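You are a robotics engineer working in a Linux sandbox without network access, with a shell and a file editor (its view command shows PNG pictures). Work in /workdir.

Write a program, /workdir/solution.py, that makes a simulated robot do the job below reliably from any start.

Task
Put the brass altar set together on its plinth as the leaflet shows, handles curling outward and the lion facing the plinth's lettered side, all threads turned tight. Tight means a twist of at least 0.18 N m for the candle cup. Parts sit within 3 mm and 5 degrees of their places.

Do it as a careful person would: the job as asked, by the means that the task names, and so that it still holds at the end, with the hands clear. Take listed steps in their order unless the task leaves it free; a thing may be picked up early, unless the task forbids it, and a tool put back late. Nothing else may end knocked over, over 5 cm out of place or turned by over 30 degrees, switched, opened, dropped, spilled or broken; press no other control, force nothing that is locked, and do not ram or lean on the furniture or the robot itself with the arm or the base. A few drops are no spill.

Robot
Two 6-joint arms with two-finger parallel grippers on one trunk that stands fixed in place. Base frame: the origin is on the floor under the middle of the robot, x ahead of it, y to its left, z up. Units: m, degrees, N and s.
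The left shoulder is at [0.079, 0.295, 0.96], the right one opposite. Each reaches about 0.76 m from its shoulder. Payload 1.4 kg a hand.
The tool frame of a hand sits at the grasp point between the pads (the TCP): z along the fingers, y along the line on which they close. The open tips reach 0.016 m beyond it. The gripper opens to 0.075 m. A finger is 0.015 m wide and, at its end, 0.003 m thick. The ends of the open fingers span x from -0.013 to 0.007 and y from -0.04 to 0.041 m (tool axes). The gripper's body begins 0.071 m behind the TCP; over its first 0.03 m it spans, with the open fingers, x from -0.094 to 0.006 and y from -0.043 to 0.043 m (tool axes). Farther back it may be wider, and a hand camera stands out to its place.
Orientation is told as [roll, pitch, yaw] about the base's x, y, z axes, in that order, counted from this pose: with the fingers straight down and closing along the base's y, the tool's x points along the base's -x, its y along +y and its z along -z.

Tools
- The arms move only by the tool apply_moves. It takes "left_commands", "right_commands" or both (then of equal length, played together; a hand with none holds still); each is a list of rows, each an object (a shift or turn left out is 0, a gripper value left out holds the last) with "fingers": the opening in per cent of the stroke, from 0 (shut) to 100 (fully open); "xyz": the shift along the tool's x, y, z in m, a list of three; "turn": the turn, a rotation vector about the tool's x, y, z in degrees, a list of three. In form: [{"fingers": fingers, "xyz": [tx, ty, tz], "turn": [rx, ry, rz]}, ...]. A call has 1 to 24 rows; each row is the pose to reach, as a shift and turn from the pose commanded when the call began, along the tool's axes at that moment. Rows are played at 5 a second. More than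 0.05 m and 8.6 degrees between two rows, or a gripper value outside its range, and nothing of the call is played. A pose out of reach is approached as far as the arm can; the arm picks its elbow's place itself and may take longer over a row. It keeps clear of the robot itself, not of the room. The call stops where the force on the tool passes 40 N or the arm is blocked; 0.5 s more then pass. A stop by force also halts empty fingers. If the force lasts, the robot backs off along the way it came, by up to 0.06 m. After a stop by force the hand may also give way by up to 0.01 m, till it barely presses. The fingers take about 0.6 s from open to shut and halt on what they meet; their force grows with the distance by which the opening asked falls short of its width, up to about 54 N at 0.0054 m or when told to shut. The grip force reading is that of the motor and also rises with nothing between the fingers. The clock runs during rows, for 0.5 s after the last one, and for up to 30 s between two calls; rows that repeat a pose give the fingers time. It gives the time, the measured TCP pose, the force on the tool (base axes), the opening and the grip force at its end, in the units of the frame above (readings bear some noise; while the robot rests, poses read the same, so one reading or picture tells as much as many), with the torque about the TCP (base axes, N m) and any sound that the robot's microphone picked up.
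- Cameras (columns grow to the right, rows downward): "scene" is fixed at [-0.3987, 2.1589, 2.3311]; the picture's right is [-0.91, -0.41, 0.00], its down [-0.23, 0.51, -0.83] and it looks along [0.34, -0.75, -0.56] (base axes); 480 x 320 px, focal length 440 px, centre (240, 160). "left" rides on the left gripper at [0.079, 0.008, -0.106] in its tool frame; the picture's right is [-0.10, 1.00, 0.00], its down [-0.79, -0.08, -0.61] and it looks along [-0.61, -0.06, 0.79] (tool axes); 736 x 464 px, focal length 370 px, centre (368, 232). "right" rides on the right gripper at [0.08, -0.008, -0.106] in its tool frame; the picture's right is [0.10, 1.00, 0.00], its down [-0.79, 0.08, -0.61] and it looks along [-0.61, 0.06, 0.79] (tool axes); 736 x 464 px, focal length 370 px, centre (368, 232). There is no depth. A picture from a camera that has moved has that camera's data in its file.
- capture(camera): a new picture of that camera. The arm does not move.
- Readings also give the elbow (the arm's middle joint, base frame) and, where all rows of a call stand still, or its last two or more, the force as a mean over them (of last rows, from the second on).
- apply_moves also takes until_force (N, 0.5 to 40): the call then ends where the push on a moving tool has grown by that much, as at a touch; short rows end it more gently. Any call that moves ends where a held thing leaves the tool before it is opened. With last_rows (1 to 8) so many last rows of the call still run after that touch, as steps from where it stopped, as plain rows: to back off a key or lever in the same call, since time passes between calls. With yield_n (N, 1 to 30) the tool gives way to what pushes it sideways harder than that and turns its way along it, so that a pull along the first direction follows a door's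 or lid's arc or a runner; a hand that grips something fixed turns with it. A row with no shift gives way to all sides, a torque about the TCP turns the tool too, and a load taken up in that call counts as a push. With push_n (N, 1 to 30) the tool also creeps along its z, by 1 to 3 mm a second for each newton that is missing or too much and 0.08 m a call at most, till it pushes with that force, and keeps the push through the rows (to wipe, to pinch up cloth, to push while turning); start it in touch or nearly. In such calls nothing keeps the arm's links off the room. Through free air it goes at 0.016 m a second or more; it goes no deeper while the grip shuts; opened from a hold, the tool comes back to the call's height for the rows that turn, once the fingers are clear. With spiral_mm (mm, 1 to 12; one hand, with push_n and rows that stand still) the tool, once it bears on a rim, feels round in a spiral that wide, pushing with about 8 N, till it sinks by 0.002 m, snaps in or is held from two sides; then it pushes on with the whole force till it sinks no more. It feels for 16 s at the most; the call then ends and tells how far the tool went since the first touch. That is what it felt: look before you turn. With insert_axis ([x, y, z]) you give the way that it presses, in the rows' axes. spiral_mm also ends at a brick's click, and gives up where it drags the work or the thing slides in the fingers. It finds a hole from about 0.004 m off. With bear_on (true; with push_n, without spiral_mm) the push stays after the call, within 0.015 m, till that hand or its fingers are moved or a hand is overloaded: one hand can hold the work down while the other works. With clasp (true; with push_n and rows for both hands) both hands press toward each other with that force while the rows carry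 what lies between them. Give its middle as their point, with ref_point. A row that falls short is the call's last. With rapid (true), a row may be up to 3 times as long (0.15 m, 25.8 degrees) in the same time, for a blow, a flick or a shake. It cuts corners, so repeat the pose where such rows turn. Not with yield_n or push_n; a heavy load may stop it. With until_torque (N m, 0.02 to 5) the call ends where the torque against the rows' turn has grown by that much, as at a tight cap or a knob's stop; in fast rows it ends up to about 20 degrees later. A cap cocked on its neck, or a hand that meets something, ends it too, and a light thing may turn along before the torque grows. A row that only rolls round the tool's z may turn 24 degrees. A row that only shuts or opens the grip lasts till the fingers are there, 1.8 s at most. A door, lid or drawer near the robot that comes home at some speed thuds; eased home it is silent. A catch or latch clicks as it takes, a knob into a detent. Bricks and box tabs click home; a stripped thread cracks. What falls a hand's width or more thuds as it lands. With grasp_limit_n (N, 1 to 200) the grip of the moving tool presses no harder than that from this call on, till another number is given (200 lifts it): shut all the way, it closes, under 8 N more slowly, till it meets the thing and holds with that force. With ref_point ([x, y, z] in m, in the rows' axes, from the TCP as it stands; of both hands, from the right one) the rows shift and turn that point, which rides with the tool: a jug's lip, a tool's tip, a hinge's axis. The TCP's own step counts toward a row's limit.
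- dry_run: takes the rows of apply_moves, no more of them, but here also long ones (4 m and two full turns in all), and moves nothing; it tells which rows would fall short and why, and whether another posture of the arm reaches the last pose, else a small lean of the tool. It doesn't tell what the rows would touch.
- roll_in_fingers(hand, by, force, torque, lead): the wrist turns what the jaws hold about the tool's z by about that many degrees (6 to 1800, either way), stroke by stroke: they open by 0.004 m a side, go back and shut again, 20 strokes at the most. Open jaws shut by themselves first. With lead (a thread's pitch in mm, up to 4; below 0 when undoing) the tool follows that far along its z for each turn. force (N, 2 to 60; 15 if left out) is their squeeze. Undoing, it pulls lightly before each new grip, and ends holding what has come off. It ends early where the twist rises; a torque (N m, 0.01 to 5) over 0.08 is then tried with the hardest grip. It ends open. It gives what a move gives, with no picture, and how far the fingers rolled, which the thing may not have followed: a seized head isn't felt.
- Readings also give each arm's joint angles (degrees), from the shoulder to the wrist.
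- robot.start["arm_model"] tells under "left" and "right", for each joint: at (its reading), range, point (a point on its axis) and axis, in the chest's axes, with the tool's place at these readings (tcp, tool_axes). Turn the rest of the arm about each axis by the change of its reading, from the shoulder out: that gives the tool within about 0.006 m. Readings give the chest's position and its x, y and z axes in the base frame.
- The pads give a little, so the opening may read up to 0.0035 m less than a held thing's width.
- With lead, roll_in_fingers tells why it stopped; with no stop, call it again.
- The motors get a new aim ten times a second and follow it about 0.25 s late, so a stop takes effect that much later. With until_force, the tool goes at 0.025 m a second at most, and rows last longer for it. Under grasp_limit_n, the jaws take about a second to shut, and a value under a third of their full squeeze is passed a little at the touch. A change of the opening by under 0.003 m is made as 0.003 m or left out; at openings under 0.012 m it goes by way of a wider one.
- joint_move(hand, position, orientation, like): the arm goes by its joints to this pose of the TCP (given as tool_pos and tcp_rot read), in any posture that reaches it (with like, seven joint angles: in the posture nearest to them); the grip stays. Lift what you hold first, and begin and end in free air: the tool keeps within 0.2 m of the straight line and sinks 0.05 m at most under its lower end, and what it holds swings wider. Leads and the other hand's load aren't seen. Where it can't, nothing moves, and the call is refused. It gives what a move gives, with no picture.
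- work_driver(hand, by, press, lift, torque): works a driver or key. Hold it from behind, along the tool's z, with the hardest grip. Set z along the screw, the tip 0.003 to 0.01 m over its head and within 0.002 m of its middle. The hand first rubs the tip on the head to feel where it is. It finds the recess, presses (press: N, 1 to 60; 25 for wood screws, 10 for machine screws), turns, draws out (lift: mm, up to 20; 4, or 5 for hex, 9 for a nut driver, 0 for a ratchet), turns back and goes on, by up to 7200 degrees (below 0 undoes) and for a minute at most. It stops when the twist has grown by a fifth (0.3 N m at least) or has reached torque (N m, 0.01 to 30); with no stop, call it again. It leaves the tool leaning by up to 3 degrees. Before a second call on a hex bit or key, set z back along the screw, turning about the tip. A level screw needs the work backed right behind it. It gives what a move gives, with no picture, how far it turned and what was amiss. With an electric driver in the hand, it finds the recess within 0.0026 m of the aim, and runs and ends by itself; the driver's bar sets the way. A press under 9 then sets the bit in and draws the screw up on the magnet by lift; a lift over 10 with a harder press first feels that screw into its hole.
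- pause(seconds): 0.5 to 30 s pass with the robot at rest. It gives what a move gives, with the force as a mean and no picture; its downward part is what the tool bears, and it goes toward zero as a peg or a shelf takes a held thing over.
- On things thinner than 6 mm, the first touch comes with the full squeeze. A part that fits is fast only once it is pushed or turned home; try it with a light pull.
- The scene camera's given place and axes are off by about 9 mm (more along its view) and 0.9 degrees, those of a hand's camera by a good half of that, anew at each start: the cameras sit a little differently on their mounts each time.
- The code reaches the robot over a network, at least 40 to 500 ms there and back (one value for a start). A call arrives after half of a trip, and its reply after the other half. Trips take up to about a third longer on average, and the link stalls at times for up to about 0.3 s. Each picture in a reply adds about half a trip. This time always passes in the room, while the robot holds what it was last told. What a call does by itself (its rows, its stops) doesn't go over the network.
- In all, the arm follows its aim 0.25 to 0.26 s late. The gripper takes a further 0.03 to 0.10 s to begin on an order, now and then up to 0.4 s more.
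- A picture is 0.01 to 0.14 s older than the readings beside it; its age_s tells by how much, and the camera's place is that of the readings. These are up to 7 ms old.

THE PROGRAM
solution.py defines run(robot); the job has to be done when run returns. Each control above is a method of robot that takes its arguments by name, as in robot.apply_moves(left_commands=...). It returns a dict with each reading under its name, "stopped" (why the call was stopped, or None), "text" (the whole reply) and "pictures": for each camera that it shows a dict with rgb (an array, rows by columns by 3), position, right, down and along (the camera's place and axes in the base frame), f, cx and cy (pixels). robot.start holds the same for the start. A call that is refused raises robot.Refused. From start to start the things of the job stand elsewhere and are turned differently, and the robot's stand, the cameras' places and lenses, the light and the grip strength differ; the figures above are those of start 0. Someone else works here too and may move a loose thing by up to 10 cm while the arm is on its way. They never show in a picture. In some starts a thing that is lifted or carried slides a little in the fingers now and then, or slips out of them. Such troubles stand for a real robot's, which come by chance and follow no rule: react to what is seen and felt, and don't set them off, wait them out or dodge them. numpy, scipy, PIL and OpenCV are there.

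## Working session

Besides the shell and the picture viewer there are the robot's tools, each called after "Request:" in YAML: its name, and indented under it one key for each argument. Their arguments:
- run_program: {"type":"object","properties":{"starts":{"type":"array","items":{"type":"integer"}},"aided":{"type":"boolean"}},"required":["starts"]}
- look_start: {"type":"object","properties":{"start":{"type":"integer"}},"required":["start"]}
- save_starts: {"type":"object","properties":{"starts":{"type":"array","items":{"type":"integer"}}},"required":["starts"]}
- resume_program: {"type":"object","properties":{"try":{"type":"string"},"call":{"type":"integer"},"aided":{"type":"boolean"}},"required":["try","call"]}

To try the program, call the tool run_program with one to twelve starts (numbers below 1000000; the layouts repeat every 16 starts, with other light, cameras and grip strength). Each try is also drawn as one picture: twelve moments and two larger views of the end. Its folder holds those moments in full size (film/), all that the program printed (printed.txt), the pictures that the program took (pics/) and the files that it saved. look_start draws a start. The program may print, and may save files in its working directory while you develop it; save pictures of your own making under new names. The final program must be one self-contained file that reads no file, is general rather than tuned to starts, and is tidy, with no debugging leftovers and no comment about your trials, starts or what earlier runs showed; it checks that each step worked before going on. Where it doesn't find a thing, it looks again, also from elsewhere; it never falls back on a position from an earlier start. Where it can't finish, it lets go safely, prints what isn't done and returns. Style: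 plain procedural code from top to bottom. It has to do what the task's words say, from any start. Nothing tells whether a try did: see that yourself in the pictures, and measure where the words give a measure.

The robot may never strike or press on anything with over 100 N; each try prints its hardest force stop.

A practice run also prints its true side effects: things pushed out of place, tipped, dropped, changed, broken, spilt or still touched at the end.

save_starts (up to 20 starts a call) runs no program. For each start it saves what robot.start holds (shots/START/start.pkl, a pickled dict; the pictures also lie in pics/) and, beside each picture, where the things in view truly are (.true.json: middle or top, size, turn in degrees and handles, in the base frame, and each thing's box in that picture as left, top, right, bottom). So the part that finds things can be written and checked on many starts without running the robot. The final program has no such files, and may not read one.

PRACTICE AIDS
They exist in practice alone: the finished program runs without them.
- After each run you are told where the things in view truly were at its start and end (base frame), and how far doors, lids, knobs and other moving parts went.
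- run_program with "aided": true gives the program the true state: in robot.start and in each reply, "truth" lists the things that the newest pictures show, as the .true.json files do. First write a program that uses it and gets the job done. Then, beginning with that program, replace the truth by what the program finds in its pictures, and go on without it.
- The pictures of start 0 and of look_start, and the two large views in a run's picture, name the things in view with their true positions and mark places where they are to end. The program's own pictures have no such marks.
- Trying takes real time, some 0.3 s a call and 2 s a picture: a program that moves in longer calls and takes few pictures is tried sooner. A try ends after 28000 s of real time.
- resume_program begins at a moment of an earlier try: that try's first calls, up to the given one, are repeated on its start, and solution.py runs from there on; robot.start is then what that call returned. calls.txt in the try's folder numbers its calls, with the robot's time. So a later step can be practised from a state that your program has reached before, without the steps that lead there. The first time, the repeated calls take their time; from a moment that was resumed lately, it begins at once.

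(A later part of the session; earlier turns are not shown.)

```bash
cd /workdir; cat dev/p3_frames.py dev/p4_vision.py
```

```text
# ---------------------------------------------------------------- the scene: a tree of frames

SIDES = {"left": 1, "right": -1}
FRAMES = {}
STATE = {}


class Setback(Exception):
    """A step went wrong in a way that another look and another try may mend."""


class Lost(Setback):
    """A thing is not where it was thought to be."""

    def __init__(self, name, how):
        super().__init__("the %s %s" % (name, how))
        self.name = name


def add_frame(name, parent, rel, kind=None):
    FRAMES[name] = dict(parent=parent, rel=rel, drift=np.zeros(6), kind=kind, model=MODELS.get(kind))


def lineage(name):
    return [] if name is None else [name] + lineage(FRAMES[name]["parent"])


def world(name):
    return np.eye(4) if name is None else world(FRAMES[name]["parent"]) @ FRAMES[name]["rel"]


def put(name, T, parent=None):
    """Give a frame the world pose T; from now on it rides on the parent."""
    FRAMES[name].update(parent=parent, rel=inverse(world(parent)) @ T, drift=np.zeros(6))


def nudge(name, x):
    """Shift a frame along, and turn it in place about, its parent's axes. For a hand or arm, x corrects joints."""
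    frame = FRAMES[name]
    frame["drift"] = frame["drift"] + x
    frame["rel"] = pose(from_twist(x)[:3, :3] @ frame["rel"][:3, :3], frame["rel"][:3, 3] + x[:3])


def spread(x, y, z, rx, ry, rz):
    """The covariance of a pose from its spreads in mm and degrees."""
    return np.diag(np.r_[np.array([x, y, z]) * MM, np.radians([rx, ry, rz])] ** 2)


def bodies():
    return [name for name, frame in FRAMES.items() if frame["model"] is not None]


def obstacles():
    return [name for name in bodies() if lineage(name)[-1] not in SIDES]


def own_parts(hand):
    return [hand + " " + kind for kind in ("finger +", "finger -", "palm")]


def held(hand):
    return next((name for name in bodies() if FRAMES[name]["parent"] == hand and name not in own_parts(hand)), None)


def table_height():
    return world("table")[2, 3]


# ---------------------------------------------------------------- the arms

LIMITS = np.array([[-148, 173], [-88, 118], [30, 175], [-88, 88], [2, 178], [-118, 118]])
UPPER_ARM, FOREARM = 0.264, np.array([0.245, 0.06])
HOME = np.array([0, 7, 102, 71, 90, 0])
FINGERS_DOWN = turn("y", 180)
STROKE = 0.075
ARMS = {}


def other(hand):
    return "right" if hand == "left" else "left"


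def shoulder(hand):
    return STATE["chest"] @ shift(0.06, 0.3 * SIDES[hand])


def joint_frames(hand, q):
    """The frames of the six joints and of the tool."""
    side, q = SIDES[hand], np.moveaxis(q, -1, 0)
    frames = [ARMS[hand]["offset"] @ shoulder(hand) @ turn("z", -side * q[0])]
    for link in (shift(0.02) @ turn("y", q[1]), shift(z=UPPER_ARM) @ turn("y", q[2] - 90),
                 shift(FOREARM[0], 0, FOREARM[1]) @ turn("y", q[3]), shift(0.074) @ turn("z", side * (q[4] - 90)),
                 turn("x", -side * q[5]), shift(0.1663, 0, -0.044) @ turn("y", 90)):
        frames.append(frames[-1] @ link)
    return frames


def joint_levers(hand, frames, points):
    """How points on the tool move as each joint turns (points x 3 x 6)."""
    side = SIDES[hand]
    return np.stack([np.cross(sign * T[:3, k], points - T[:3, 3])
                     for T, k, sign in zip(frames, (2, 1, 1, 1, 2, 0), (-side, 1, 1, 1, side, -side))], -1)


def joint_angles(hand, T):
    """The joint angles of an arm without errors for tool poses."""
    side, T = SIDES[hand], inverse(shoulder(hand)) @ T
    wrist = T[..., :3, 3] - 0.1663 * T[..., :3, 2] - 0.044 * T[..., :3, 0]
    swing = np.arctan2(wrist[..., 1], wrist[..., 0])
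    c, s = np.cos(swing)[..., None], np.sin(swing)[..., None]
    ahead, across = c * T[..., 0, :3] + s * T[..., 1, :3], c * T[..., 1, :3] - s * T[..., 0, :3]
    yaw, pitch = np.arcsin(np.clip(across[..., 2], -1, 1)), np.arctan2(-T[..., 2, 2], ahead[..., 2])
    out = np.hypot(wrist[..., 0], wrist[..., 1]) - 0.02 - 0.074 * np.cos(pitch)
    high = wrist[..., 2] + 0.074 * np.sin(pitch)
    a, b, c = UPPER_ARM, np.hypot(*FOREARM), np.hypot(out, high)
    raised = np.arctan2(out, high) - np.arccos(np.clip((a * a + c * c - b * b) / (2 * a * c), -1, 1))
    bent = np.arccos(np.clip((c * c - a * a - b * b) / (2 * a * b), -1, 1)) + np.arctan2(*FOREARM[::-1])
    return np.degrees(np.stack([-side * swing, raised, bent, pitch - raised - bent + np.pi / 2, np.pi / 2 + side * yaw,
                                -side * np.arctan2(across[..., 0], across[..., 1])], -1))


def solve_joints(hand, T):
    """The joint angles for tool poses, and the degrees left to the nearest limit, as read and as the arm truly is."""
    q = joint_angles(hand, inverse(ARMS[hand]["offset"]) @ T)
    both = np.array([q - joint_errors(hand), joint_angles(hand, T)])
    return q, np.minimum(both - LIMITS[:, 0], LIMITS[:, 1] - both).min((0, -1))


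def leaning(azimuth, tilt, roll=0):
    """Fingers tilted from straight down toward an azimuth, then rolled."""
    return turn("z", azimuth) @ turn("y", -np.asarray(tilt)) @ FINGERS_DOWN @ turn("z", roll)


def joint_errors(hand):
    """What calibration found for the arm, and the correction for where the hand works now."""
    return np.degrees(FRAMES[hand + " arm"]["drift"] + FRAMES[hand]["drift"])


def joints(hand):
    return ARMS[hand]["read"] + joint_errors(hand)


def stage(readings):
    """Set the hands' frames from their joint readings and openings.

    An arm's joint errors come with an offset that leaves the tool's place right at the home posture."""
    for hand, (q, opening) in readings.items():
        arm, errors = ARMS[hand], np.degrees(FRAMES[hand + " arm"]["drift"])
        tools = joint_frames(hand, np.array([HOME, HOME + errors]))[-1]
        arm.update(read=q, opening=opening, offset=pose(p=(tools[0] - tools[1])[:3, 3]))
        arm["links"] = joint_frames(hand, joints(hand))
        FRAMES[hand]["rel"] = arm["links"][-1]
        FRAMES[hand + " finger +"]["rel"] = shift(y=opening / 2)
        FRAMES[hand + " finger -"]["rel"] = shift(y=-opening / 2)


def read_pose(reply, hand):
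    R = Rotation.from_euler("xyz", reply[hand + "_tcp_rot"], degrees=True).as_matrix()
    return pose(R, reply[hand + "_tool_pos"]) @ FINGERS_DOWN


def camera_pose(picture):
    axes = np.array([picture["right"], picture["down"], picture["along"]]).T
    return pose(Rotation.from_matrix(axes).as_matrix(), picture["position"])


def note_pose(hand, T):
    ARMS[hand]["pose"] = T
    STATE["readings"] = {**STATE["readings"], hand: (joint_angles(hand, T), STATE["reply"][hand + "_opening"])}
    stage(STATE["readings"])


def take_readings(reply):
    STATE["reply"] = reply
    for hand in SIDES:
        note_pose(hand, read_pose(reply, hand))


def set_up_arms(robot):
    start = robot.start
    axes = Rotation.from_matrix(np.array(start["chest axes"]).T).as_matrix()
    STATE.update(robot=robot, chest=pose(axes, start["chest position"]), readings={})
    for hand in SIDES:
        picture = start["pictures"][hand]
        ARMS[hand] = dict(lens=np.array([picture["f"], picture["cx"] - 0.5, picture["cy"] - 0.5]), offset=np.eye(4),
                          mount=inverse(read_pose(start, hand)) @ camera_pose(picture))
        for name in (hand, hand + " arm"):
            add_frame(name, None, np.eye(4))
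        add_frame(hand + " camera", hand, ARMS[hand]["mount"])
        for name in own_parts(hand):
            add_frame(name, hand, np.eye(4), name[len(hand) + 1:])
    add_frame("table", None, shift(z=STATE["chest"][2, 3] - 0.22))
    take_readings(start)

# ---------------------------------------------------------------- pictures

TONES = np.float32([[0.35, 0.5, 0.15], [1, -1, 0], [0, 0.7, -0.7]]).T
# Polished metal takes on the colours of what it mirrors.
LOOKS = {"brass": ("brass", "copper"), "copper": ("brass", "copper", "wood"), "wood": ("wood",), "grey": ("grey",)}


def ramp(x, a, b):
    return np.clip((x - a) / (b - a), 0, 1)


def make_view(rgb, hand, readings):
    """A picture, with how much each pixel looks like each material. The grey gripper gives the white balance."""
    soft = cv2.GaussianBlur(rgb.astype(np.float32), (0, 0), 0.7) + 6
    red, yellow, light = np.log(soft[..., 0] / soft[..., 1]), np.log(soft[..., 1] / soft[..., 2]), soft[..., 1]
    gripper = np.s_[425:, 290:450]
    red, yellow = red - np.median(red[gripper]), yellow - np.median(yellow[gripper])
    hue, depth = np.degrees(np.arctan2(yellow, red)), np.hypot(red, yellow)
    gleam = ramp(light, 170, 225) * ramp(yellow, 0.04, 0.12)
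    paints = dict(
        brass=np.maximum(ramp(hue, 36, 50) * ramp(hue, 135, 115) * ramp(yellow, 0.2, 0.32), gleam),
        copper=ramp(hue, 18, 28) * ramp(hue, 58, 48) * ramp(depth, 0.36, 0.48),
        wood=ramp(hue, -40, -15) * ramp(red, 0.03, 0.13) * np.maximum(ramp(hue, 32, 22), ramp(hue, 55, 42) * ramp(depth, 0.5, 0.4)),
        grey=ramp(depth, 0.16, 0.08) * ramp(light, 170, 140),
        paper=ramp(light, 150, 190) * ramp(depth, 0.25, 0.15),
        green=ramp(red, -0.03, -0.12) * ramp(light, 190, 160))
    grain = np.median(np.linalg.norm(np.diff(cv2.blur(rgb[:400] @ TONES, (1, 3)), axis=1), axis=2))
    return dict(rgb=rgb, hand=hand, readings=readings, slack=np.zeros(6), lens=ARMS[hand]["lens"], faint=3 + 1.5 * grain,
                paints={k: np.uint8(255 * v) for k, v in paints.items()})


def look(hand):
    picture = STATE["robot"].capture(camera=hand)["pictures"][hand]
    note_pose(hand, camera_pose(picture) @ inverse(ARMS[hand]["mount"]))
    return make_view(picture["rgb"], hand, STATE["readings"])


def each(views):
    """Go through views with the arms set as they stood for each, and leave them as they stand now."""
    try:
        for view in views:
            q, opening = view["readings"][view["hand"]]
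            stage({**view["readings"], view["hand"]: (q + np.degrees(view["slack"]), opening)})
            yield view
    finally:
        stage(STATE["readings"])


def eye(view):
    return world(view["hand"] + " camera")


def paint_of(view, name):
    return np.max([view["paints"][paint] for paint in LOOKS[FRAMES[name]["model"]["paint"]]], 0) * np.float32(1 / 255)


def project(lens, points):
    return points[..., :2] / np.maximum(points[..., 2:], 1e-3) * lens[0] + lens[1:]


def pixels(view, points):
    return project(view["lens"], apply(inverse(eye(view)), points))


def in_picture(u):
    return (u > 4).all(-1) & (u < [731, 459]).all(-1)


def pixel_ray(lens, u):
    u = np.asarray(u, float)
    return unit(np.concatenate([(u - lens[1:]) / lens[0], np.ones(u.shape[:-1] + (1,))], -1))


def sample(image, u, kind=cv2.INTER_LINEAR):
    u = np.clip(u, -9000, 9000).astype(np.float32)
    return cv2.remap(image, u[..., 0], u[..., 1], kind, borderMode=cv2.BORDER_REPLICATE)


def cover(view, names, grow):
    """The pixels within the bodies' convex outlines, grown by some pixels."""
    mask = np.zeros(view["rgb"].shape[:2], np.uint8)
    for name in names:
        points = apply(inverse(eye(view)) @ world(name), FRAMES[name]["model"]["hull"])
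        if (points[:, 2] > 0.02).sum() > 3:
            u = project(view["lens"], points[points[:, 2] > 0.02])
            cv2.fillConvexPoly(mask, cv2.convexHull(np.int32(np.round(u))), 1)
    return cv2.dilate(mask, np.ones((2 * grow + 1,) * 2, np.uint8))


# ---------------------------------------------------------------- fitting shapes to pictures


def outline(view, name, spacing):
    """The visible edge points of a body: place on it, pixel, normal, and whether it is an outer edge."""
    model, lens, to_camera = FRAMES[name]["model"], view["lens"], inverse(eye(view))
    T = to_camera @ world(name)
    if not in_picture(project(lens, apply(T, model["hull"]))).any():
        return None
    origin = inverse(T)[:3, 3]
    facing1, facing2 = (np.einsum("ij,ij->i", model[n], origin - model["p"]) > 0 for n in ("n1", "n2"))
    i = np.nonzero((facing1 != facing2) | (model["crease"] & facing1))[0]
    q = apply(T, model["p"][i])
    u = project(lens, q)
    along = project(lens, q + model["piece"][i] @ T[:3, :3].T) - u
    length = np.linalg.norm(along, axis=1) * ((q[:, 2] > 0.03) & in_picture(u))
    if length.sum() < 10 * spacing:
        return None
    k = np.unique(np.searchsorted(np.cumsum(length), np.arange(0.5, length.sum(), spacing)))
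    i, q, u, normal = i[k], q[k], u[k], unit(along[k])[:, ::-1] * [1, -1]
    outward = (model["n1"][i] + model["n2"][i]) @ T[:3, :3].T
    normal *= np.sign(np.sum((project(lens, q + 1e-4 * outward) - u) * normal, 1, keepdims=True) + 1e-12)
    lifted = model["p"][i] + 0.25 * MM * unit(model["n1"][i] * facing1[i, None] + model["n2"][i] * facing2[i, None])
    seen, outer = ~blocked(model, lifted, origin, 0), facing1[i] != facing2[i]
    lifted, past = apply(T, lifted), pixel_ray(lens, u + 2.0 * normal) * 0.9
    for body in bodies():
        back, shape = inverse(to_camera @ world(body)), FRAMES[body]["model"]
        if body != name and seen.any():
            margin = 0.3 * MM if body in lineage(name) or name in lineage(body) else 1.2 * MM
            seen[seen] = ~blocked(shape, apply(back, lifted[seen]), back[:3, 3], margin)
        if shape["paint"] in LOOKS[model["paint"]] and (seen & outer).any():
            outer[seen & outer] = ~blocked(shape, apply(back, past[seen & outer]), back[:3, 3], 0)
    if seen.sum() < 6:
        return None
    return dict(p=model["p"][i[seen]], u=u[seen], normal=normal[seen], outer=outer[seen], depth=q[seen, 2])


def edge_candidates(view, name, line, reach):
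    """Offsets and weights of the picture's edges along the normal of each outline point."""
    s = np.arange(-reach - 2.5, reach + 2.6, 0.5)
    track = line["u"][:, None] + s[None, :, None] * line["normal"][:, None]
    side, rgb = 1.2 * line["normal"][:, None, ::-1] * [1, -1], view["rgb"].astype(np.float32)
    tone = sum(sample(rgb, track + k * side, cv2.INTER_CUBIC) for k in (-1, 0, 1)) @ TONES / 3
    slope = np.linalg.norm(tone[:, 5:-3] - tone[:, 3:-5], axis=2)
    a, b, c = slope[:, :-2], slope[:, 1:-1], slope[:, 2:]
    peak = (b > a) & (b >= c)
    paint = sample(paint_of(view, name), track)
    inside, beyond = np.maximum(paint[:, :-10], paint[:, 2:-8]), np.minimum(paint[:, 10:], paint[:, 8:-2])
    match = np.where(line["outer"][:, None], 0.06 + 0.94 * inside * (1 - beyond), 0.15 + 0.45 * inside * beyond)
    offset = s[5:-5] + 0.25 * (a - c) / np.minimum(a - 2 * b + c, -1e-6) * peak
    return offset, peak * match * b ** 3 / (b ** 3 + view["faint"] ** 3)


def pixel_motion(view, name, points, free):
    """How the pixels of a body's points move as the free frames are nudged (points x 2 x 6 for each frame)."""
    C, X = eye(view), apply(world(name), points)
    q = apply(inverse(C), X)
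    G = np.stack([np.outer(1 / q[:, 2], C[:3, k]) - np.outer(q[:, k] / q[:, 2] ** 2, C[:3, 2]) for k in (0, 1)], 1)
    blocks = []
    for frame in free:
        link = frame.removesuffix(" arm")
        moved = G * view["lens"][0] * ((link in lineage(name)) - (link in lineage(view["hand"] + " camera")))
        if link in SIDES:
            levers = joint_levers(link, ARMS[link]["links"], X)
            if frame != link:
                home = joint_frames(link, HOME + joint_errors(link))
                levers = levers - joint_levers(link, home, home[-1][:3, 3])
            blocks.append(moved @ levers)
        else:
            axes = world(FRAMES[frame]["parent"])[:3, :3]
            blocks += [moved @ axes, np.cross((X - world(frame)[:3, 3])[:, None], moved) @ axes]
    return np.concatenate(blocks, 2)


def nudge_all(free, x):
    for name, part in zip(free, x.reshape(-1, 6)):
        nudge(name, part)
    stage(STATE["readings"])


def seek(views, names, priors, scale=1.0, tries=600, rounds=7):
    """Move the frames in priors (name: covariance) till the bodies' outlines enclose their colours: wide and rough."""
    free, parts = list(priors), []
    for view in each(views):
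        for name in names:
            line = outline(view, name, 6.0)
            if line and line["outer"].sum() > 3:
                p, u, normal = (line[key][line["outer"]] for key in ("p", "u", "normal"))
                parts.append((paint_of(view, name), u, normal, pixel_motion(view, name, p, free).reshape(2 * len(p), -1)))
    if not parts:
        return
    cov, drift = block_diag(*priors.values()), np.concatenate([FRAMES[name]["drift"] for name in free])
    random, mean, info, cov = np.random.default_rng(0), 0 * drift, np.linalg.inv(cov), cov * scale ** 2
    motion = np.vstack([part[3] for part in parts])
    for _ in range(rounds):
        width = np.clip(0.5 * np.sqrt(np.mean(np.sum(motion @ cov * motion, 1))), 1.5, 8.0)
        x = mean + random.standard_normal((tries, len(mean))) @ np.linalg.cholesky(cov).T
        x[0] = mean
        score = -0.002 * np.sum((x + drift) @ info * (x + drift), 1)
        for paint, u, normal, m in parts:
            soft, at = cv2.GaussianBlur(paint, (0, 0), 0.6 * width), u + (x @ m.T).reshape(tries, -1, 2)
            score += (sample(soft, at - width * normal) - sample(soft, at + width * normal)).sum(1) * 2 / len(motion)
        best = x[np.argsort(-score)[:tries // 15]]
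        mean, cov = best[:tries // 60].mean(0), 0.8 * np.cov(best.T) + 0.2 * cov
    nudge_all(free, mean)


def fit(views, names, priors, widths=(3.0, 1.6, 0.9), slack=0.001):
    """Move the frames in priors till the bodies' edges lie on the pictures' edges.

    Each view may also correct its arm's joints by about slack degrees, and each outline may be a little bolder or
    leaner. Returns for each body the share of its outer edge points that were found, their number, and the share
    of all its edge points."""
    free, slacks = list(priors), np.radians(np.repeat(slack * np.ones(len(views)), 6))
    for width in widths:
        rows, bold = [], []
        for k, view in enumerate(each(views)):
            for name in names:
                line = outline(view, name, max(2.5, width))
                if line:
                    J = np.einsum("ij,ijk->ik", line["normal"], pixel_motion(view, name, line["p"], free + [view["hand"]]))
                    J = np.hstack([J[:, :-6], np.kron(np.eye(len(views))[k], J[:, -6:])])
                    offset, weight = edge_candidates(view, name, line, int(3 * width) + 1)
                    scale = MM * view["lens"][0] / line["depth"][:, None]
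                    rows.append((J, offset, weight, line["outer"], scale, np.full(len(J), names.index(name))))
                    bold.append((0.3 + 0.15 * scale) * line["outer"][:, None])
        if not rows:
            return {name: (0.0, 0, 0.0) for name in names}
        J, offset, weight, outer, scale, owner = (np.concatenate(column) for column in zip(*rows))
        J = np.hstack([J, block_diag(*bold)])
        info = np.linalg.inv(block_diag(*priors.values(), np.diag(slacks ** 2), np.eye(len(bold))))
        drift = np.concatenate([FRAMES[name]["drift"] for name in free] + [view["slack"] for view in views])
        drift, x = np.r_[drift, np.zeros(len(bold))], np.zeros(len(info))
        for _ in range(8):
            belief = weight * np.exp(-0.5 * ((offset - (J @ x)[:, None]) / width) ** 2)
            total = belief.sum(1)
            aim = (belief * offset).sum(1) / (total + 1e-9)
            trust = total / (total + 0.25) / ((1.5 * width) ** 2 + 2 * scale[:, 0] ** 2)
            x = np.linalg.solve(J.T @ (J * trust[:, None]) + info, J.T @ (trust * aim) - info @ drift)
        for view, part in zip(views, x[6 * len(free):-len(bold)].reshape(-1, 6)):
            view["slack"] = view["slack"] + part
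        nudge_all(free, x[:6 * len(free)])
    miss = np.abs(offset - (J @ x)[:, None])
    hit = (weight * (miss < np.maximum(1.3, 0.7 * scale))).max(1) > np.where(outer, 0.3, 0.2)
    return {name: (hit[outer & (owner == k)].sum() / (np.sum(outer & (owner == k)) + 3), np.sum(outer & (owner == k)),
                   hit[owner == k].sum() / (np.sum(owner == k) + 3)) for k, name in enumerate(names)}
```

```bash
cd /workdir; cat dev/p6_scene.py; cat tmp/t4.py; cat tmp/sv.py; cat tmp/all4.sh tmp/res.sh tmp/t14.py
```

```text
# ---------------------------------------------------------------- finding the furniture

CELL = 0.004
CELLS = np.stack(np.meshgrid(np.arange(0.16, 0.96, CELL), np.arange(-0.8, 0.8, CELL), indexing="ij"), -1)
JOINT_SPREAD = np.eye(6) * np.radians(1.3) ** 2
ARM_SPREAD = np.diag(np.radians([0.7, 0.3, 0.3, 4, 3, 4]) ** 2)
MOUNT_SPREAD = spread(6, 4, 6, 0.5, 0.5, 0.5)
ON_TABLE = spread(15, 15, 0.02, 0.02, 0.02, 5)
PLINTH = ["plinth", "rings"]


def table_map(views, paint, height, bias=0.0):
    """How much each cell of a level plane over the table looks like a material, over all views that show it."""
    points, total, count = np.dstack([CELLS, np.full(CELLS.shape[:2], table_height() + height)]), 0.0, 0.3
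    for view in each(views):
        u = pixels(view, points)
        seen = in_picture(u) * (1.0 - sample(cover(view, own_parts(view["hand"]), 4), u))
        total, count = total + seen * (sample(view["paints"][paint], u) / 255 - bias), count + seen
    return np.float32(total / count)


def match_boxes(chart, boxes, yaws, allowed=True):
    """The pose on the table where boxes (x0, x1, y0, y1, weight) gather the highest weighted mean from a map."""
    span = np.arange(-0.24, 0.241, CELL)
    best = (-np.inf, None)
    for yaw in yaws:
        x, y, _ = apply(turn("z", -yaw), np.stack(np.meshgrid(span, span, [0], indexing="ij"), -1)[:, :, 0]).T / MM
        masks = [((x > x0) & (x < x1) & (y > y0) & (y < y1), weight) for x0, x1, y0, y1, weight in boxes]
        score = cv2.filter2D(chart, -1, sum(weight * mask.T / mask.sum() for mask, weight in masks),
                             borderType=cv2.BORDER_CONSTANT) - 1 + allowed
        at = CELLS.reshape(-1, 2)[score.argmax()]
        best = max(best, (score.max(), shift(*at) @ turn("z", yaw)), key=lambda match: match[0])
    return best


def sight_plinth(views):
    """Pairs of a view and the plinth's pose in it, without trusting the views to agree.

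    The rings tell the lettered side from the back."""
    boxes = [(-175, 175, -55, 55, 1.3), (-195, 195, -75, 75, -0.6)]
    rough, sightings = match_boxes(table_map(views, "wood", PLINTH_TOP * MM), boxes, range(-180, 0, 4))[1], ([], [])
    priors, near = {"plinth": spread(8, 8, 14, 2, 2, 2)}, np.linalg.norm(CELLS - rough[:2, 3], axis=2) < 0.07
    for view in views:
        chart = table_map([view], "wood", PLINTH_TOP * MM, 0.35)
        T = match_boxes(chart, boxes[:1], heading(rough[:, 0]) + np.arange(-10, 11, 2), near)[1]
        for k in (0, 1):
            put("plinth", world("table") @ T @ turn("z", 180 * k), "table")
            for scale in (1, 0.3):
                seek([view], PLINTH, priors, scale)
            found = fit([view], PLINTH, priors)
            trace("  sight", view["hand"], k, np.array(list(found.values())).ravel())  # DEV
            if found["plinth"][0] > 0.75 and found["rings"][0] > 0.45 and min(f[1] for f in found.values()) > 28:
                sightings[k].append((view, world("plinth")))
    return max(sightings, key=len)


def find_plinth(views, priors):
    """Find the plinth; the frames in priors are corrected along. Returns the views that show it well."""
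    sightings = [pair for hand in SIDES for pair in sight_plinth([view for view in views if view["hand"] == hand])]
    good, priors = [view for view, _ in sightings], {**priors, "plinth": ON_TABLE * 4}
    if len({view["hand"] for view in good}) < 2:
        raise Setback("the plinth is not seen by both hands")
    seen = np.mean([T for _, T in sightings], 0)
    put("plinth", shift(*seen[:2, 3], table_height()) @ turn("z", heading(seen[:, 0])), "table")
    for view, (_, seen) in zip(each(good), sightings):
        hand = view["hand"]
        view["slack"] = np.radians(solve_joints(hand, world("plinth") @ inverse(seen) @ world(hand))[0] - joints(hand))
    stage(STATE["readings"])
    for slack in (2.0, 1.0, 0.5, 0.3):
        found = fit(good, PLINTH, priors, (2.5, 1.6), slack)
    trace("plinth", len(good), np.array(list(found.values())).ravel())  # DEV
    if agreement(found) < 0.5:
        raise Setback("the views of the plinth do not agree")
    return good


def find_furniture(views):
    """The table's top, the leaflet and the block that is screwed to the table."""
    green = cv2.morphologyEx(np.uint8(table_map(views, "green", 0) > 0.6), cv2.MORPH_OPEN, np.ones((7, 7), np.uint8))
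    patches = cv2.findContours(green, cv2.RETR_EXTERNAL, cv2.CHAIN_APPROX_SIMPLE)[0]
    rim = np.vstack([patch for patch in patches if cv2.contourArea(patch) * CELL ** 2 > 0.02])
    STATE["top"] = CELLS[tuple(cv2.convexHull(rim)[:, 0, ::-1].T)]
    card = [(-97, -60, -210, 210, 1.5), (-130, -101, -210, 210, -1), (-97, -70, -250, 250, -0.5)]
    bar = [(-45, 45, -15, 15, 1.6), (-55, 55, -32, 32, -1.4)]
    free = (np.abs((CELLS - world("plinth")[:2, 3]) @ world("plinth")[:2, :2]) > [0.19, 0.075]).any(-1)
    for kind, height, boxes in (("leaflet", 0, card), ("block", 0.018, bar)):
        chart = table_map(views, MODELS[kind]["paint"], height) * free
        score, T = match_boxes(chart, boxes, range(-176, 181, 4))
        trace(kind, score, T[:2, 3], heading(T[:, 0]))  # DEV
        if score > 0.25:
            add_frame(kind, "table", T, kind)


def inside_table(points):
    """How far points lie within the table's edge."""
    return -polygon_distance(STATE["top"], points[..., 0], points[..., 1])


# ---------------------------------------------------------------- finding the parts


def missing():
    return [name for name in PARTS if name not in FRAMES]


def support_along(origin, ray, height):
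    """Where a ray comes to a height over what lies under it: the plinth or the table."""
    for level in (PLINTH_TOP * MM, 0):
        point = origin + ray * (table_height() + level + height - origin[2]) / min(ray[2], -0.05)
        if level == 0 or (np.abs(apply(inverse(world("plinth")), point)[:2]) < [0.175, 0.055]).all():
            return point - height * UP


def hidden_in(view):
    return cover(view, [name for name in bodies() if name not in ("plinth", "leaflet")], 2)


def blobs(view, paint, hidden):
    """The pixels of each patch of a material that no known thing accounts for."""
    mask = cv2.morphologyEx(np.uint8(view["paints"][paint] > 128), cv2.MORPH_CLOSE, np.ones((3, 3), np.uint8))
    mask = cv2.morphologyEx(mask & (1 - hidden), cv2.MORPH_OPEN, np.ones((3, 3), np.uint8))
    count, labels, stats, _ = cv2.connectedComponentsWithStats(mask)
    return [np.argwhere(labels == k)[:, ::-1] for k in range(1, count) if stats[k, 4] > 150]


def likenesses(view, blob, hidden, kind):
    """For each way that a kind of part can lie: how well its silhouette can match a blob, and its pose then."""
    model, C, middle, found = MODELS[kind], eye(view), blob.mean(0), []
    ray = C[:3, :3] @ pixel_ray(view["lens"], middle)
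    for rest in model["rests"]:
        height = apply(rest, model["centre"])[2]
        foot = support_along(C[:3, 3], ray, height)
        cell = 0.004 * view["lens"][0] / apply(inverse(C), foot + height * UP)[2]
        if cell < 1.5 or inside_table(foot[None])[0] < -0.015:
            continue
        outline_area = cv2.contourArea(cv2.convexHull(np.float32(pixels(view, apply(shift(*foot) @ rest, model["hull"])))))
        if not 0.45 < cv2.contourArea(cv2.convexHull(np.float32(blob))) / outline_area < 1.7:
            continue
        size, grid = 48, middle + cell * (np.stack(np.mgrid[:48, :48], -1) - 23.5)
        shown = (sample(hidden, grid) == 0) & in_picture(grid)
        poses = shift(*foot) @ headings(kind, rest)
        u = project(view["lens"], apply(inverse(C) @ poses, model["skin"][::1 + len(model["skin"]) // 1500]))

        def raster(points):
            k = np.clip((points - middle) / cell + size / 2, 0, size - 1).astype(int)
            filled = np.zeros((len(points), size, size), bool)
            filled[np.arange(len(points))[:, None], k[..., 0], k[..., 1]] = True
            return filled & shown
        wanted = raster(blob[None])
        filled = raster(u).reshape(len(u), -1)
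        offset = middle - filled @ grid.reshape(-1, 2) / (filled.sum(1)[:, None] + 1e-6)
        filled = raster(u + offset[:, None])
        overlap = (filled & wanted).sum((1, 2)) / ((filled | wanted).sum((1, 2)) + 10)
        k = overlap.argmax()
        ray_to_centre = C[:3, :3] @ pixel_ray(view["lens"], middle + offset[k])
        unusual = lean(rest) > 1 and height > min(apply(R, model["centre"])[2] for R in model["rests"]) + 0.5 * MM
        T = shift(*support_along(C[:3, 3], ray_to_centre, height) - foot) @ poses[k]
        found.append((overlap[k] - 0.08 * unusual, kind, T))
    return found


def overlap_depth(kind, T, names):
    """How deep a part at a pose would stick in the named things."""
    return -room_from_things(apply(T, MODELS[kind]["skin"][::3]), 0.0, names, furniture=False).min()


def best_fit(views, name, poses, cov, slack=0.3):
    """Fit a part from each of several poses and leave it at the best. Returns what fit does for it."""
    results, parent = [], FRAMES[name]["parent"]
    for T in poses:
        put(name, T, parent)
        seek(views, [name], {name: cov}, tries=300, rounds=5)
        found = fit([dict(view) for view in views], [name], {name: cov}, slack=slack)[name]
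        results.append((found[0] + found[2], found, world(name)))
    _, found, T = max(results, key=lambda result: result[0])
    put(name, T, parent)
    return found


def settle_heading(views, name):
    """Tell the front of the lid and of the censer from their other sides."""
    turns = {"lid": np.arange(0, 360, 30), "censer": np.array([0, 180])}.get(name)
    if turns is not None:
        best_fit(views, name, world(name) @ turn("z", turns), spread(1.5, 1.5, 1.5, 0.5, 0.5, 8))


def guesses_from(views):
    """Kinds and poses of missing parts that would account for patches in the views, the likeliest first."""
    guesses, wanted = [], {PARTS[name] for name in missing()}
    for view in each(views):
        hidden = hidden_in(view)
        for paint in ("brass", "copper"):
            kinds = [kind for kind in FOLDS if MODELS[kind]["paint"] == paint and kind in wanted]
            for blob in blobs(view, paint, hidden) if kinds else []:
                found = [like for kind in kinds for like in likenesses(view, blob, hidden, kind)]
                guesses += [like for like in found if like[0] > max(0.45, max(like[0] for like in found) - 0.12)]
    return sorted(guesses, key=lambda guess: -guess[0])


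def alike(kind, A, B):
    centre = MODELS[kind]["centre"]
    turns = np.sum((A @ symmetries(kind))[:, :3, :3] * B[:3, :3], (1, 2))
    return np.linalg.norm(apply(A, centre) - apply(B, centre)) < 0.025 and turns.max() > 1 + 2 * np.cos(np.radians(25))


def vacant(kind, T):
    """Whether a part could lie there, for all that is known."""
    centre = apply(T, MODELS[kind]["centre"])
    others = [apply(world(name), FRAMES[name]["model"]["centre"]) for name in PARTS if name in FRAMES]
    return overlap_depth(kind, T, obstacles()) < 0.005 and all(np.linalg.norm(c - centre) > 0.02 for c in others)


def identify(views):
    """Look in the views for the parts whose place is not known, and add those that are found."""
    before = None
    while missing() and missing() != before:
        before, tried, results = missing(), [], []
        for overlap, kind, T in guesses_from(views):
            rivals = [score for score, _, P in results if np.linalg.norm((P - T)[:3, 3]) < 0.03]
            if any(k == kind and alike(kind, T, P) for k, P in tried) or not vacant(kind, T) \
                    or max(rivals, default=0) > overlap + 1.75:
                continue
            tried.append((kind, T))
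            add_frame("guess", "table", np.eye(4), kind)
            share, count, inner = best_fit(views, "guess", [T], spread(6, 6, 2, 2, 2, 8))
            trace("  try", kind, overlap, lean(T), T[:2, 3], share, count, inner)  # DEV
            if share > 0.5 and count > 25:
                results.append((share + inner + overlap, kind, world("guess")))
            del FRAMES["guess"]
        for score, kind, T in sorted(results, key=lambda result: -result[0]):
            name = next((name for name in missing() if PARTS[name] == kind), None)
            if name and vacant(kind, T) and score > max(result[0] for result in results) - 0.6:
                add_frame(name, "table", inverse(world("table")) @ T, kind)
                settle_heading(views, name)


def lay_down(name):
    """Take a part to lie exactly in its nearest rest pose on the table, if it is close to that."""
    T, model = world(name), FRAMES[name]["model"]
    rest = max(model["rests"], key=lambda rest: (symmetries(PARTS[name])[:, :3, :3] @ rest[2, :3] @ T[2, :3]).max())
    down = max(symmetries(PARTS[name])[:, :3, :3] @ rest[2, :3], key=lambda down: down @ T[2, :3])
    centre, height = apply(T, model["centre"]), table_height() + apply(rest, model["centre"])[2]
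    if down @ T[2, :3] > np.cos(np.radians(12)) and abs(centre[2] - height) < 0.008:
        R = Rotation.align_vectors([UP], [T[:3, :3] @ down])[0].as_matrix() @ T[:3, :3]
        put(name, pose(R, np.r_[centre[:2], height] - R @ model["centre"]), "table")


def known():
    return [name for name in PARTS if name in FRAMES]


def agreement(found):
    """The share of all outer edge points that a fit found."""
    return sum(share * count for share, count, _ in found.values()) / (sum(f[1] for f in found.values()) + 20)


def lock_on(view, names):
    """Correct one view's joint angles until the named things lie where it shows them; tells whether they do."""
    hand, results = view["hand"], []
    errors = FRAMES[hand]["drift"]
    for scale in (0.05, 0.5, 1.0):
        trial = dict(view, slack=view["slack"] * (scale < 0.1))
        seek([trial], names, {hand: JOINT_SPREAD}, scale)
        trial["slack"], FRAMES[hand]["drift"] = trial["slack"] + FRAMES[hand]["drift"] - errors, errors
        results.append((agreement(fit([trial], names, {}, slack=1.0)), trial["slack"]))
        if results[-1][0] > 0.75:
            break
    share, view["slack"] = max(results, key=lambda result: result[0])
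    trace("  lock", hand, share, np.degrees(view["slack"]))  # DEV
    view["slack"] = view["slack"] * (share > 0.5)
    return share > 0.5


def calibrate(views):
    """Find the cameras' mounts, the joints' errors, the furniture and the parts from a round of views."""
    for hand in SIDES:
        own, mount = [view for view in views if view["hand"] == hand], {hand + " camera": MOUNT_SPREAD}
        seek(own[:3], own_parts(hand)[:2], mount)
        fit(own, own_parts(hand)[:2], mount)
    add_frame("plinth", "table", np.eye(4), "plinth")
    add_frame("rings", "plinth", np.eye(4), "rings")
    priors = {"left arm": ARM_SPREAD, "right arm": ARM_SPREAD, "table": spread(0.01, 0.01, 15, 0.01, 0.01, 0.01)}
    good = find_plinth(views, priors)
    find_furniture(views)
    for last in (False, False, True):
        identify(views if last else good)
        for name in known():
            lay_down(name)
        free = {**priors, "plinth": ON_TABLE, **{name: spread(15, 15, 0.4, 0.7, 0.7, 5) for name in known()}}
        fit(good, known() + PLINTH, free, (4.0, 2.5, 1.6), 0.3)
        good = good if last else [view for view in views if lock_on(view, known() + PLINTH)]
        found = fit(good, known() + PLINTH, free, (1.6, 0.9), 0.3)
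        trace("calibrated", len(good), joint_errors("left"), joint_errors("right"), np.array([f[0] for f in found.values()]))  # DEV
        for name in known():
            if not last and (found[name][0] < 0.85 or found[name][1] < 60):
                del FRAMES[name]
    find_furniture(views)
    for name in obstacles():
        put(name, world(name), FRAMES[name]["parent"])


# ---------------------------------------------------------------- looking round

# Where a hand looks from: ahead of and outward from its shoulder, and the azimuth and tilt of its fingers.
LOOKOUTS = [(0.17, 0.17, 10, 0), (0.33, 0.17, 10, 22), (0.34, -0.05, 0, 22),
            (0.18, -0.05, 0, 0), (0.18, -0.24, -10, 2), (0.33, -0.25, -10, 22)]


def look_round(hand, attempt=0):
    """Views of the table from one hand; each attempt takes them from somewhat different places."""
    side, random, views = SIDES[hand], np.random.default_rng(attempt), []
    park(other(hand))
    for x, y, azimuth, tilt in LOOKOUTS + min(attempt, 2) * random.uniform(-1, 1, (6, 4)) * [0.025, 0.05, 12, 5]:
        goal = shoulder(hand) @ shift(x, side * y, 0.04) @ leaning(side * azimuth, tilt)
        q, margin = solve_joints(hand, goal)
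        if margin > 0 and clearance(hand, q[None], ARMS[hand]["opening"], carried(hand))[0] > 0.015:
            travel(hand, goal)
            views.append(look(hand))
    return views
from sv import *
def desc(n,m):
    g=m['grip']; a=180-lean(world(n)@g['grasp']); b=180-lean(m['pose']@g['grasp'])
    return ' %s%.1f w%.0f %.0f>%s%.0f'%(g['hand'][0].upper(),m['cost'],g['width']*1e3,a,m['to'][0],b)
for s in map(int,sys.argv[1:]):
    restore(s); out=[]; t0=time.time(); pair_off(); L=list(PARTS)
    for i,n in enumerate(L):
        for j in range(i+1,len(L)):
            m=plan_ahead(L[j],L[i:j])
            if m: out.append('FETCH '+L[j]+desc(L[j],m)); put(L[j],m['pose'],'table')
        o=n+':'
        for it in range(5):
            m=plan(n)
            if not np.isfinite(m['cost']): o+=' FAIL'; break
            o+=desc(n,m)
            if m['to']=='place': break
            if m['to']=='table': put(n,m['pose'],'table')
            else:
                k=m['taker']; put(n,world(k['hand'])@inverse(k['grasp']),k['hand']); ARMS[k['hand']].update({'width':k['width']})
        put(n,goal_of(n)@(shift(z=0.008) if 'candle cup' in n else np.eye(4)),PLACES[n][0]); out.append(o)
    print(s,round(time.time()-t0),'|'.join(out).replace('candlestick ','st').replace('candle cup ','cup').replace('drip pan ','pan').replace('handle ','h'),flush=True)
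import os; os.environ['OPENBLAS_NUM_THREADS']='1'
import sys,pickle,types,glob,time
os.system('python3 /workdir/dev/build.py')
sys.path.insert(0,'/workdir/tmp')
from sol import *
import devtools; devtools.LOG['echo']=True
from truth import truth
def load(s,run='007'):
    V,d=pickle.load(open(f'/workdir/data/survey{s}.pkl','rb'))
    if not MODELS: build_models()
    FRAMES.clear(); set_up_arms(types.SimpleNamespace(start=d))
    return [make_view(v['rgb'],v['hand'],v['readings']) for v in V]
def sheet(ims,out,cols):
    ims=list(ims)
    while len(ims)%cols: ims.append(np.zeros_like(ims[0]))
    cv2.imwrite(out,np.vstack([np.hstack(ims[r:r+cols]) for r in range(0,len(ims),cols)]))
def half(i,f=0.62): return cv2.resize(i[::-1,::-1],None,fx=f,fy=f,interpolation=cv2.INTER_AREA)
def draw(v,names=None,sc=1):
    it=each([v]); next(it); im=cv2.resize(v['rgb'][:,:,::-1],None,fx=sc,fy=sc,interpolation=cv2.INTER_CUBIC)
    for n in names or [b for b in bodies() if b!='leaflet']:
        l=outline(v,n,2.5)
        if l:
            for u,o in zip(l['u'],l['outer']): cv2.circle(im,tuple(np.int32(((u+0.5)*sc-0.5)*16)),8*sc//2+4,(255,255,0) if o else (255,0,255),-1,cv2.LINE_AA,4)
    stage(STATE['readings']); return im
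def true_poses(T):
    out=[]
    for t in T:
        k=[k for k in list(FOLDS)+['plinth'] if k in t['name']]
        if not k: continue
        k=k[0]; c=shift(*t['centre'])
        if k=='handle': P=c@turn('z',t['yaw'])@turn('x',t['tilt'])@shift(-.0059,0,-.0415)
        elif k=='candle cup' and t['tilt']>20: P=c@turn('z',t['yaw']-90)@turn('x',t['tilt'])@shift(0,0,-.0185)
        else: P=c@turn('z',t['yaw'])@shift(0,0,-t['size'][2]/2)
        out.append((k,P))
    return out
def compare(s):
    P=true_poses(truth(s)); A=[p for k,p in P if k=='plinth'][0]; X=A@inverse(world('plinth')); o=[]
    for n in PARTS:
        if n not in FRAMES: o.append(n+' MISSING'); continue
        k=PARTS[n]; W=X@world(n); c=MODELS[k]['centre']
        p=min([p for kk,p in P if kk==k],key=lambda p:np.linalg.norm(apply(p,c)-apply(W,c)))
        a=np.degrees(np.arccos(np.clip(p[:3,2]@W[:3,2],-1,1))) if FOLDS[k]>4 else min(gap(p,W@S)[1] for S in symmetries(k))
        d=1e3*(apply(W,c)-apply(p,c))
        if np.abs(d).max()>2.5 or a>3: o.append('%s %s %.0f'%(n,','.join('%.0f'%x for x in d),a))
    print(s,'plinth off',np.round(1e3*(world('plinth')-A)[:3,3]),round(heading(X[:,0]),1),*[joint_errors(h).round(1) for h in SIDES],' | '.join(o),end='')
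def restore(s):
    V=load(s); F,sl,top,er=pickle.load(open(f'/workdir/tmp/st{s}.pkl','rb'))
    for n,f in F.items(): FRAMES[n]=dict(f,model=MODELS.get(f['kind']))
    for v,x in zip(V,sl): v['slack']=x
    STATE['failures']=[]; STATE['top']=top; stage(STATE['readings']); return V
def true_scene(s):
    d=pickle.load(open(f'/workdir/shots/{s}/start.pkl','rb'))
    if not MODELS: build_models()
    FRAMES.clear(); set_up_arms(types.SimpleNamespace(start=d)); STATE['failures']=[]
    P=true_poses(truth(s))
    for k,T in P:
        n=k if k in PARTS or k=='plinth' else (k+' 1' if k+' 1' not in FRAMES else k+' 2')
        add_frame(n,'table',inverse(world('table'))@T,k)
    add_frame('rings','plinth',np.eye(4),'rings')
    p=world('plinth'); front=min(min(world(n)[0,3] for n in PARTS if n in FRAMES)-0.01,p[0,3]-0.2)
    STATE['top']=np.array([[front,-0.52],[0.95,-0.52],[0.95,0.75],[front,0.75]])
    add_frame('leaflet','table',shift(max(p[0,3]+0.23,max(world(n)[0,3] for n in PARTS if n in FRAMES and abs(world(n)[1,3]-0.24)<0.24)+0.15),0.24),'leaflet')
    for n in PARTS:
        if n in FRAMES: lay_down(n)
def replay(run,n,kind='obs'):
    import sol
    if not MODELS: build_models()
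    r=devtools.load_ck(glob.glob('/workdir/runs/%s*/%s/%04d.pkl'%(run,kind,n))[0],vars(sol)); stage(STATE['readings'])
    if r: return [make_view(cv2.imdecode(b,1),h,q) for b,h,q in r[0]],r[1],r[2]
cd /workdir
(python3 tmp/t4.py 0 1 2 3 4 5 6 7 > tmp/o1.txt 2>&1 &  sleep 2; python3 tmp/t4.py 8 9 10 11 12 13 14 15 > tmp/o2.txt 2>&1; wait); cat tmp/o1.txt tmp/o2.txt
# res.sh RUN CALL : prepare resume
ls /workdir/runs/$1*/ck/$(printf %04d $2).pkl > /workdir/tmp/resume.txt; cat /workdir/tmp/resume.txt; python3 /workdir/dev/build.py go
from sv import *
def topview(mark=None,sc=700):
    im=np.full((int(0.75*sc),int(1.3*sc),3),40,np.uint8)
    px=lambda p:np.int32(np.c_[(0.7-p[:,1])*sc,(0.95-p[:,0])*sc])
    cv2.fillConvexPoly(im,px(STATE['top']),(60,80,50))
    for n in sorted(obstacles(),key=lambda n:n not in PLINTH):
        col=(0,0,255) if n==mark else (60,60,120) if FRAMES[n]['model']['paint']=='wood' else (220,220,220) if n=='leaflet' else (40,190,220)
        for u in px(apply(world(n),FRAMES[n]['model']['skin'])): cv2.circle(im,tuple(map(int,u)),1,col,-1)
    return im
def advance(s,n):
    restore(s); pair_off()
    for m in PARTS:
        if m==n: break
        put(m,goal_of(m)@(shift(z=0.005) if 'candle cup' in m else np.eye(4)),PLACES[m][0])
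if __name__=='__main__':
  ims=[]
  for a in sys.argv[1:]:
    s,n=a.split(':'); s=int(s); advance(s,n); g=grasps_of(PARTS[n]); N=len(g[0])
    st=taking_costs(n).min(0); go=station_costs(n,goal_of(n)[None],g,PLACES[n][2]+0.02)[0].min(0)
    print(s,n,world(n)[:3,3],'take L/R',np.isfinite(st[:N]).sum(),np.isfinite(st[N:]).sum(),st.min(),'place L/R',np.isfinite(go[:N]).sum(),np.isfinite(go[N:]).sum(),go.min(),'spots',len(free_spots(n)))
    im=topview(n); cv2.putText(im,a,(10,30),0,0.9,(255,255,255),2); ims.append(im)
  sheet(ims,'tmp/m.png',2)
```

```bash
cd /workdir; cat tmp/o1.txt tmp/o2.txt; python3 tmp/t14.py "15:handle 2" "4:drip pan 2" "0:candle cup 1" "15:censer"
```

```text
0 54 censer: L0.1 w57 49>p50|ash cup: L0.2 w58 35>p35|h1: L2.4 w7 15>o73 R0.4 w14 2>p85|h2: FAIL|lid: L0.1 w20 40>p40|st1: R0.6 w25 40>p40|st2: L0.9 w25 60>p60|pan1: L0.3 w24 41>p40|pan2: L0.3 w24 35>p35|cup1: FAIL|cup2: L0.2 w30 34>p45
1 95 censer: L1.3 w57 70>t70 L0.3 w57 70>p70|ash cup: L0.2 w58 35>p35|h1: L2.3 w7 25>o73 R0.4 w14 3>p85|h2: FAIL|lid: L1.1 w20 10>t10 L0.1 w20 30>p30|st1: R0.6 w25 50>p50|st2: L1.7 w24 71>p70|pan1: L0.3 w24 35>p35|pan2: L0.3 w24 35>p35|cup1: L1.3 w30 31>t31 R0.2 w30 29>p50|cup2: L1.4 w30 31>t31 L0.2 w30 34>p45
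2 20 censer: L0.0 w57 40>p40|ash cup: L0.5 w58 50>p50|h1: L2.1 w7 25>o53 R0.1 w14 1>p50|h2: R2.1 w7 30>o61 L0.1 w14 8>p45|lid: L0.0 w20 40>p40|st1: R0.7 w25 60>p60|st2: R1.2 w24 70>p70|pan1: R0.3 w24 36>p35|pan2: R0.6 w24 51>p50|cup1: R0.3 w30 29>p50|cup2: L1.3 w30 26>p80
3 115 FETCH cup2 L1.2 w30 39>t40|censer: L0.0 w57 39>p40|ash cup: L0.2 w58 35>p35|h1: L2.8 w7 40>o55 R0.2 w14 1>p60|h2: L3.7 w6 29>t29 R1.6 w6 1>p90|lid: L0.0 w20 30>p30|st1: R0.5 w25 40>p40|st2: R1.5 w24 80>p80|pan1: R0.3 w24 36>p35|pan2: L0.3 w24 35>p35|cup1: L1.3 w30 31>t31 R0.2 w30 34>p45|cup2: L0.0 w30 35>p35
4 15 censer: L0.3 w57 40>p40|ash cup: L0.2 w58 35>p35|h1: R2.1 w7 15>o28 L0.2 w14 1>p35|h2: R2.0 w7 5>o45 L0.1 w14 1>p35|lid: L0.4 w20 20>p20|st1: R0.5 w25 40>p40|st2: L0.6 w25 50>p50|pan1: R0.4 w24 45>p45|pan2: FAIL|cup1: R0.2 w30 39>p40|cup2: L0.2 w30 44>p35
5 59 censer: L0.0 w57 40>p40|ash cup: L0.2 w58 35>p35|h1: L2.1 w7 15>o75 R0.2 w14 3>p60|h2: R2.1 w7 15>o31 L0.1 w14 3>p35|lid: L0.1 w20 30>p30|st1: R0.7 w25 60>p60|st2: L1.1 w24 60>p60|pan1: R0.3 w24 35>p35|pan2: R1.5 w24 1>t0 L0.3 w24 35>p35|cup1: R0.2 w30 39>p40|cup2: R1.4 w30 55>t25 L0.0 w30 35>p35
6 43 censer: L1.0 w57 59>t60 L0.0 w57 40>p40|ash cup: L0.2 w58 35>p35|h1: L2.2 w7 29>o28 R0.3 w14 3>p70|h2: L5.4 w6 35>t35 R3.8 w7 20>o33 L1.4 w14 1>p30|lid: L1.1 w20 0>t0 L0.1 w20 30>p30|st1: R0.5 w25 40>p40|st2: L1.5 w24 80>p80|pan1: R0.3 w24 41>p40|pan2: L0.3 w24 40>p40|cup1: L0.8 w30 40>p40|cup2: L0.5 w30 54>p25
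7 14 censer: L0.1 w57 50>p50|ash cup: L0.3 w58 45>p45|h1: L2.2 w7 1>o85 R0.3 w14 5>p65|h2: FAIL|lid: L0.1 w20 50>p50|st1: R0.5 w25 40>p40|st2: L1.2 w24 70>p70|pan1: R0.3 w24 41>p40|pan2: L0.3 w24 45>p45|cup1: R0.4 w30 12>p75|cup2: L0.3 w30 5>p75
8 28 censer: L0.0 w57 40>p40|ash cup: L0.2 w58 35>p35|h1: L2.0 w6 6>o45 R0.1 w14 1>p45|h2: L3.0 w6 20>o50 R0.9 w15 1>p65|lid: L0.7 w58 20>p20|st1: R0.5 w16 30>p30|st2: L0.6 w25 50>p50|pan1: L0.3 w24 35>p35|pan2: L0.3 w24 36>p35|cup1: L0.2 w30 29>p50|cup2: L0.8 w30 11>p80
9 59 censer: L0.3 w57 40>p40|ash cup: L0.2 w58 35>p35|h1: L2.2 w7 30>o40 R0.2 w14 2>p60|h2: L2.3 w6 25>o56 R0.2 w15 2>p55|lid: L1.4 w58 20>p20|st1: R0.3 w16 40>p40|st2: R0.7 w25 60>p60|pan1: R0.3 w24 36>p35|pan2: R0.4 w24 50>p50|cup1: R0.2 w30 34>p45|cup2: L1.3 w30 36>t36 R0.2 w30 25>p55
10 81 FETCH cup2 R1.5 w30 38>t36|censer: L0.2 w57 30>p30|ash cup: L0.2 w58 35>p35|h1: R2.2 w7 1>o47 L0.1 w15 5>p35|h2: R1.6 w6 1>p90|lid: L0.0 w20 30>p30|st1: R0.5 w25 40>p40|st2: R1.3 w24 80>p80|pan1: R0.3 w24 36>p35|pan2: L0.3 w24 35>p35|cup1: R0.7 w30 16>p90|cup2: R0.4 w30 4>p80
11 29 censer: L1.0 w57 59>t60 L0.0 w57 40>p40|ash cup: L0.2 w58 35>p35|h1: R2.0 w7 1>o20 L0.1 w14 3>p30|h2: L3.1 w6 5>t5 R1.6 w6 1>p90|lid: L0.5 w58 30>p30|st1: R0.5 w25 40>p40|st2: L0.7 w25 60>p60|pan1: R0.3 w24 36>p35|pan2: L0.3 w24 40>p40|cup1: L0.3 w30 44>p35|cup2: L0.2 w30 39>p40
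12 26 censer: L0.0 w57 40>p40|ash cup: L0.2 w58 35>p35|h1: L2.0 w7 1>o47 R0.0 w14 3>p35|h2: L2.3 w6 5>o49 R0.4 w14 3>p45|lid: L1.1 w20 40>t40 R0.1 w20 50>p50|st1: R0.1 w16 40>p40|st2: R0.7 w25 60>p60|pan1: L0.3 w24 35>p35|pan2: R0.7 w24 51>p50|cup1: R0.3 w30 19>p60|cup2: L0.6 w30 26>p60
13 37 FETCH lid L1.3 w20 50>t50|censer: L1.0 w57 50>t50 L0.0 w57 40>p40|ash cup: L0.2 w58 35>p35|h1: R2.5 w6 25>o50 L0.3 w15 6>p70|h2: R3.3 w7 46>t45 R1.6 w6 1>p90|lid: R1.0 w20 60>t60 L0.0 w20 40>p40|st1: R0.5 w25 40>p40|st2: R1.3 w24 80>p80|pan1: R0.3 w24 41>p40|pan2: L0.3 w24 35>p35|cup1: R0.3 w30 34>p45|cup2: L0.3 w30 19>p60
14 31 FETCH pan2 L1.7 w24 40>t40|censer: L1.1 w57 59>t60 L0.0 w57 40>p40|ash cup: L0.2 w58 40>p40|h1: L2.2 w7 15>o35 R0.2 w14 2>p65|h2: L4.1 w6 6>t5 R2.6 w7 15>o54 L0.4 w14 2>p20|lid: L1.2 w58 20>p20|st1: R0.5 w25 40>p40|st2: L0.6 w25 40>p40|pan1: L0.3 w24 36>p35|pan2: L0.3 w24 35>p35|cup1: R0.2 w30 24>p55|cup2: L0.3 w30 4>p80
15 73 FETCH cup2 L1.4 w30 38>t37|censer: L0.1 w57 49>p50|ash cup: L0.2 w58 35>p35|h1: R2.1 w7 15>o28 L0.1 w14 2>p35|h2: FAIL|lid: L0.5 w58 30>p30|st1: R0.3 w16 40>p40|st2: L0.8 w25 60>p60|pan1: R0.3 w24 36>p35|pan2: L0.3 w24 35>p35|cup1: R0.3 w30 39>p40|cup2: R0.6 w30 14>p70
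15 handle 2 [0.61 0.21 0.75] take L/R 0 0 inf place L/R 44 9 0.08367970359738973 spots 9
4 drip pan 2 [ 0.68 -0.01  0.74] take L/R 0 0 inf place L/R 64 5 0.04450536410378915 spots 9
0 candle cup 1 [0.75 0.11 0.75] take L/R 0 0 inf place L/R 29 22 1.9352930743877522e-05 spots 9
15 censer [0.69 0.41 0.74] take L/R 22 0 0.00015270761252308786 place L/R 118 33 8.719412559857266e-06 spots 9
```

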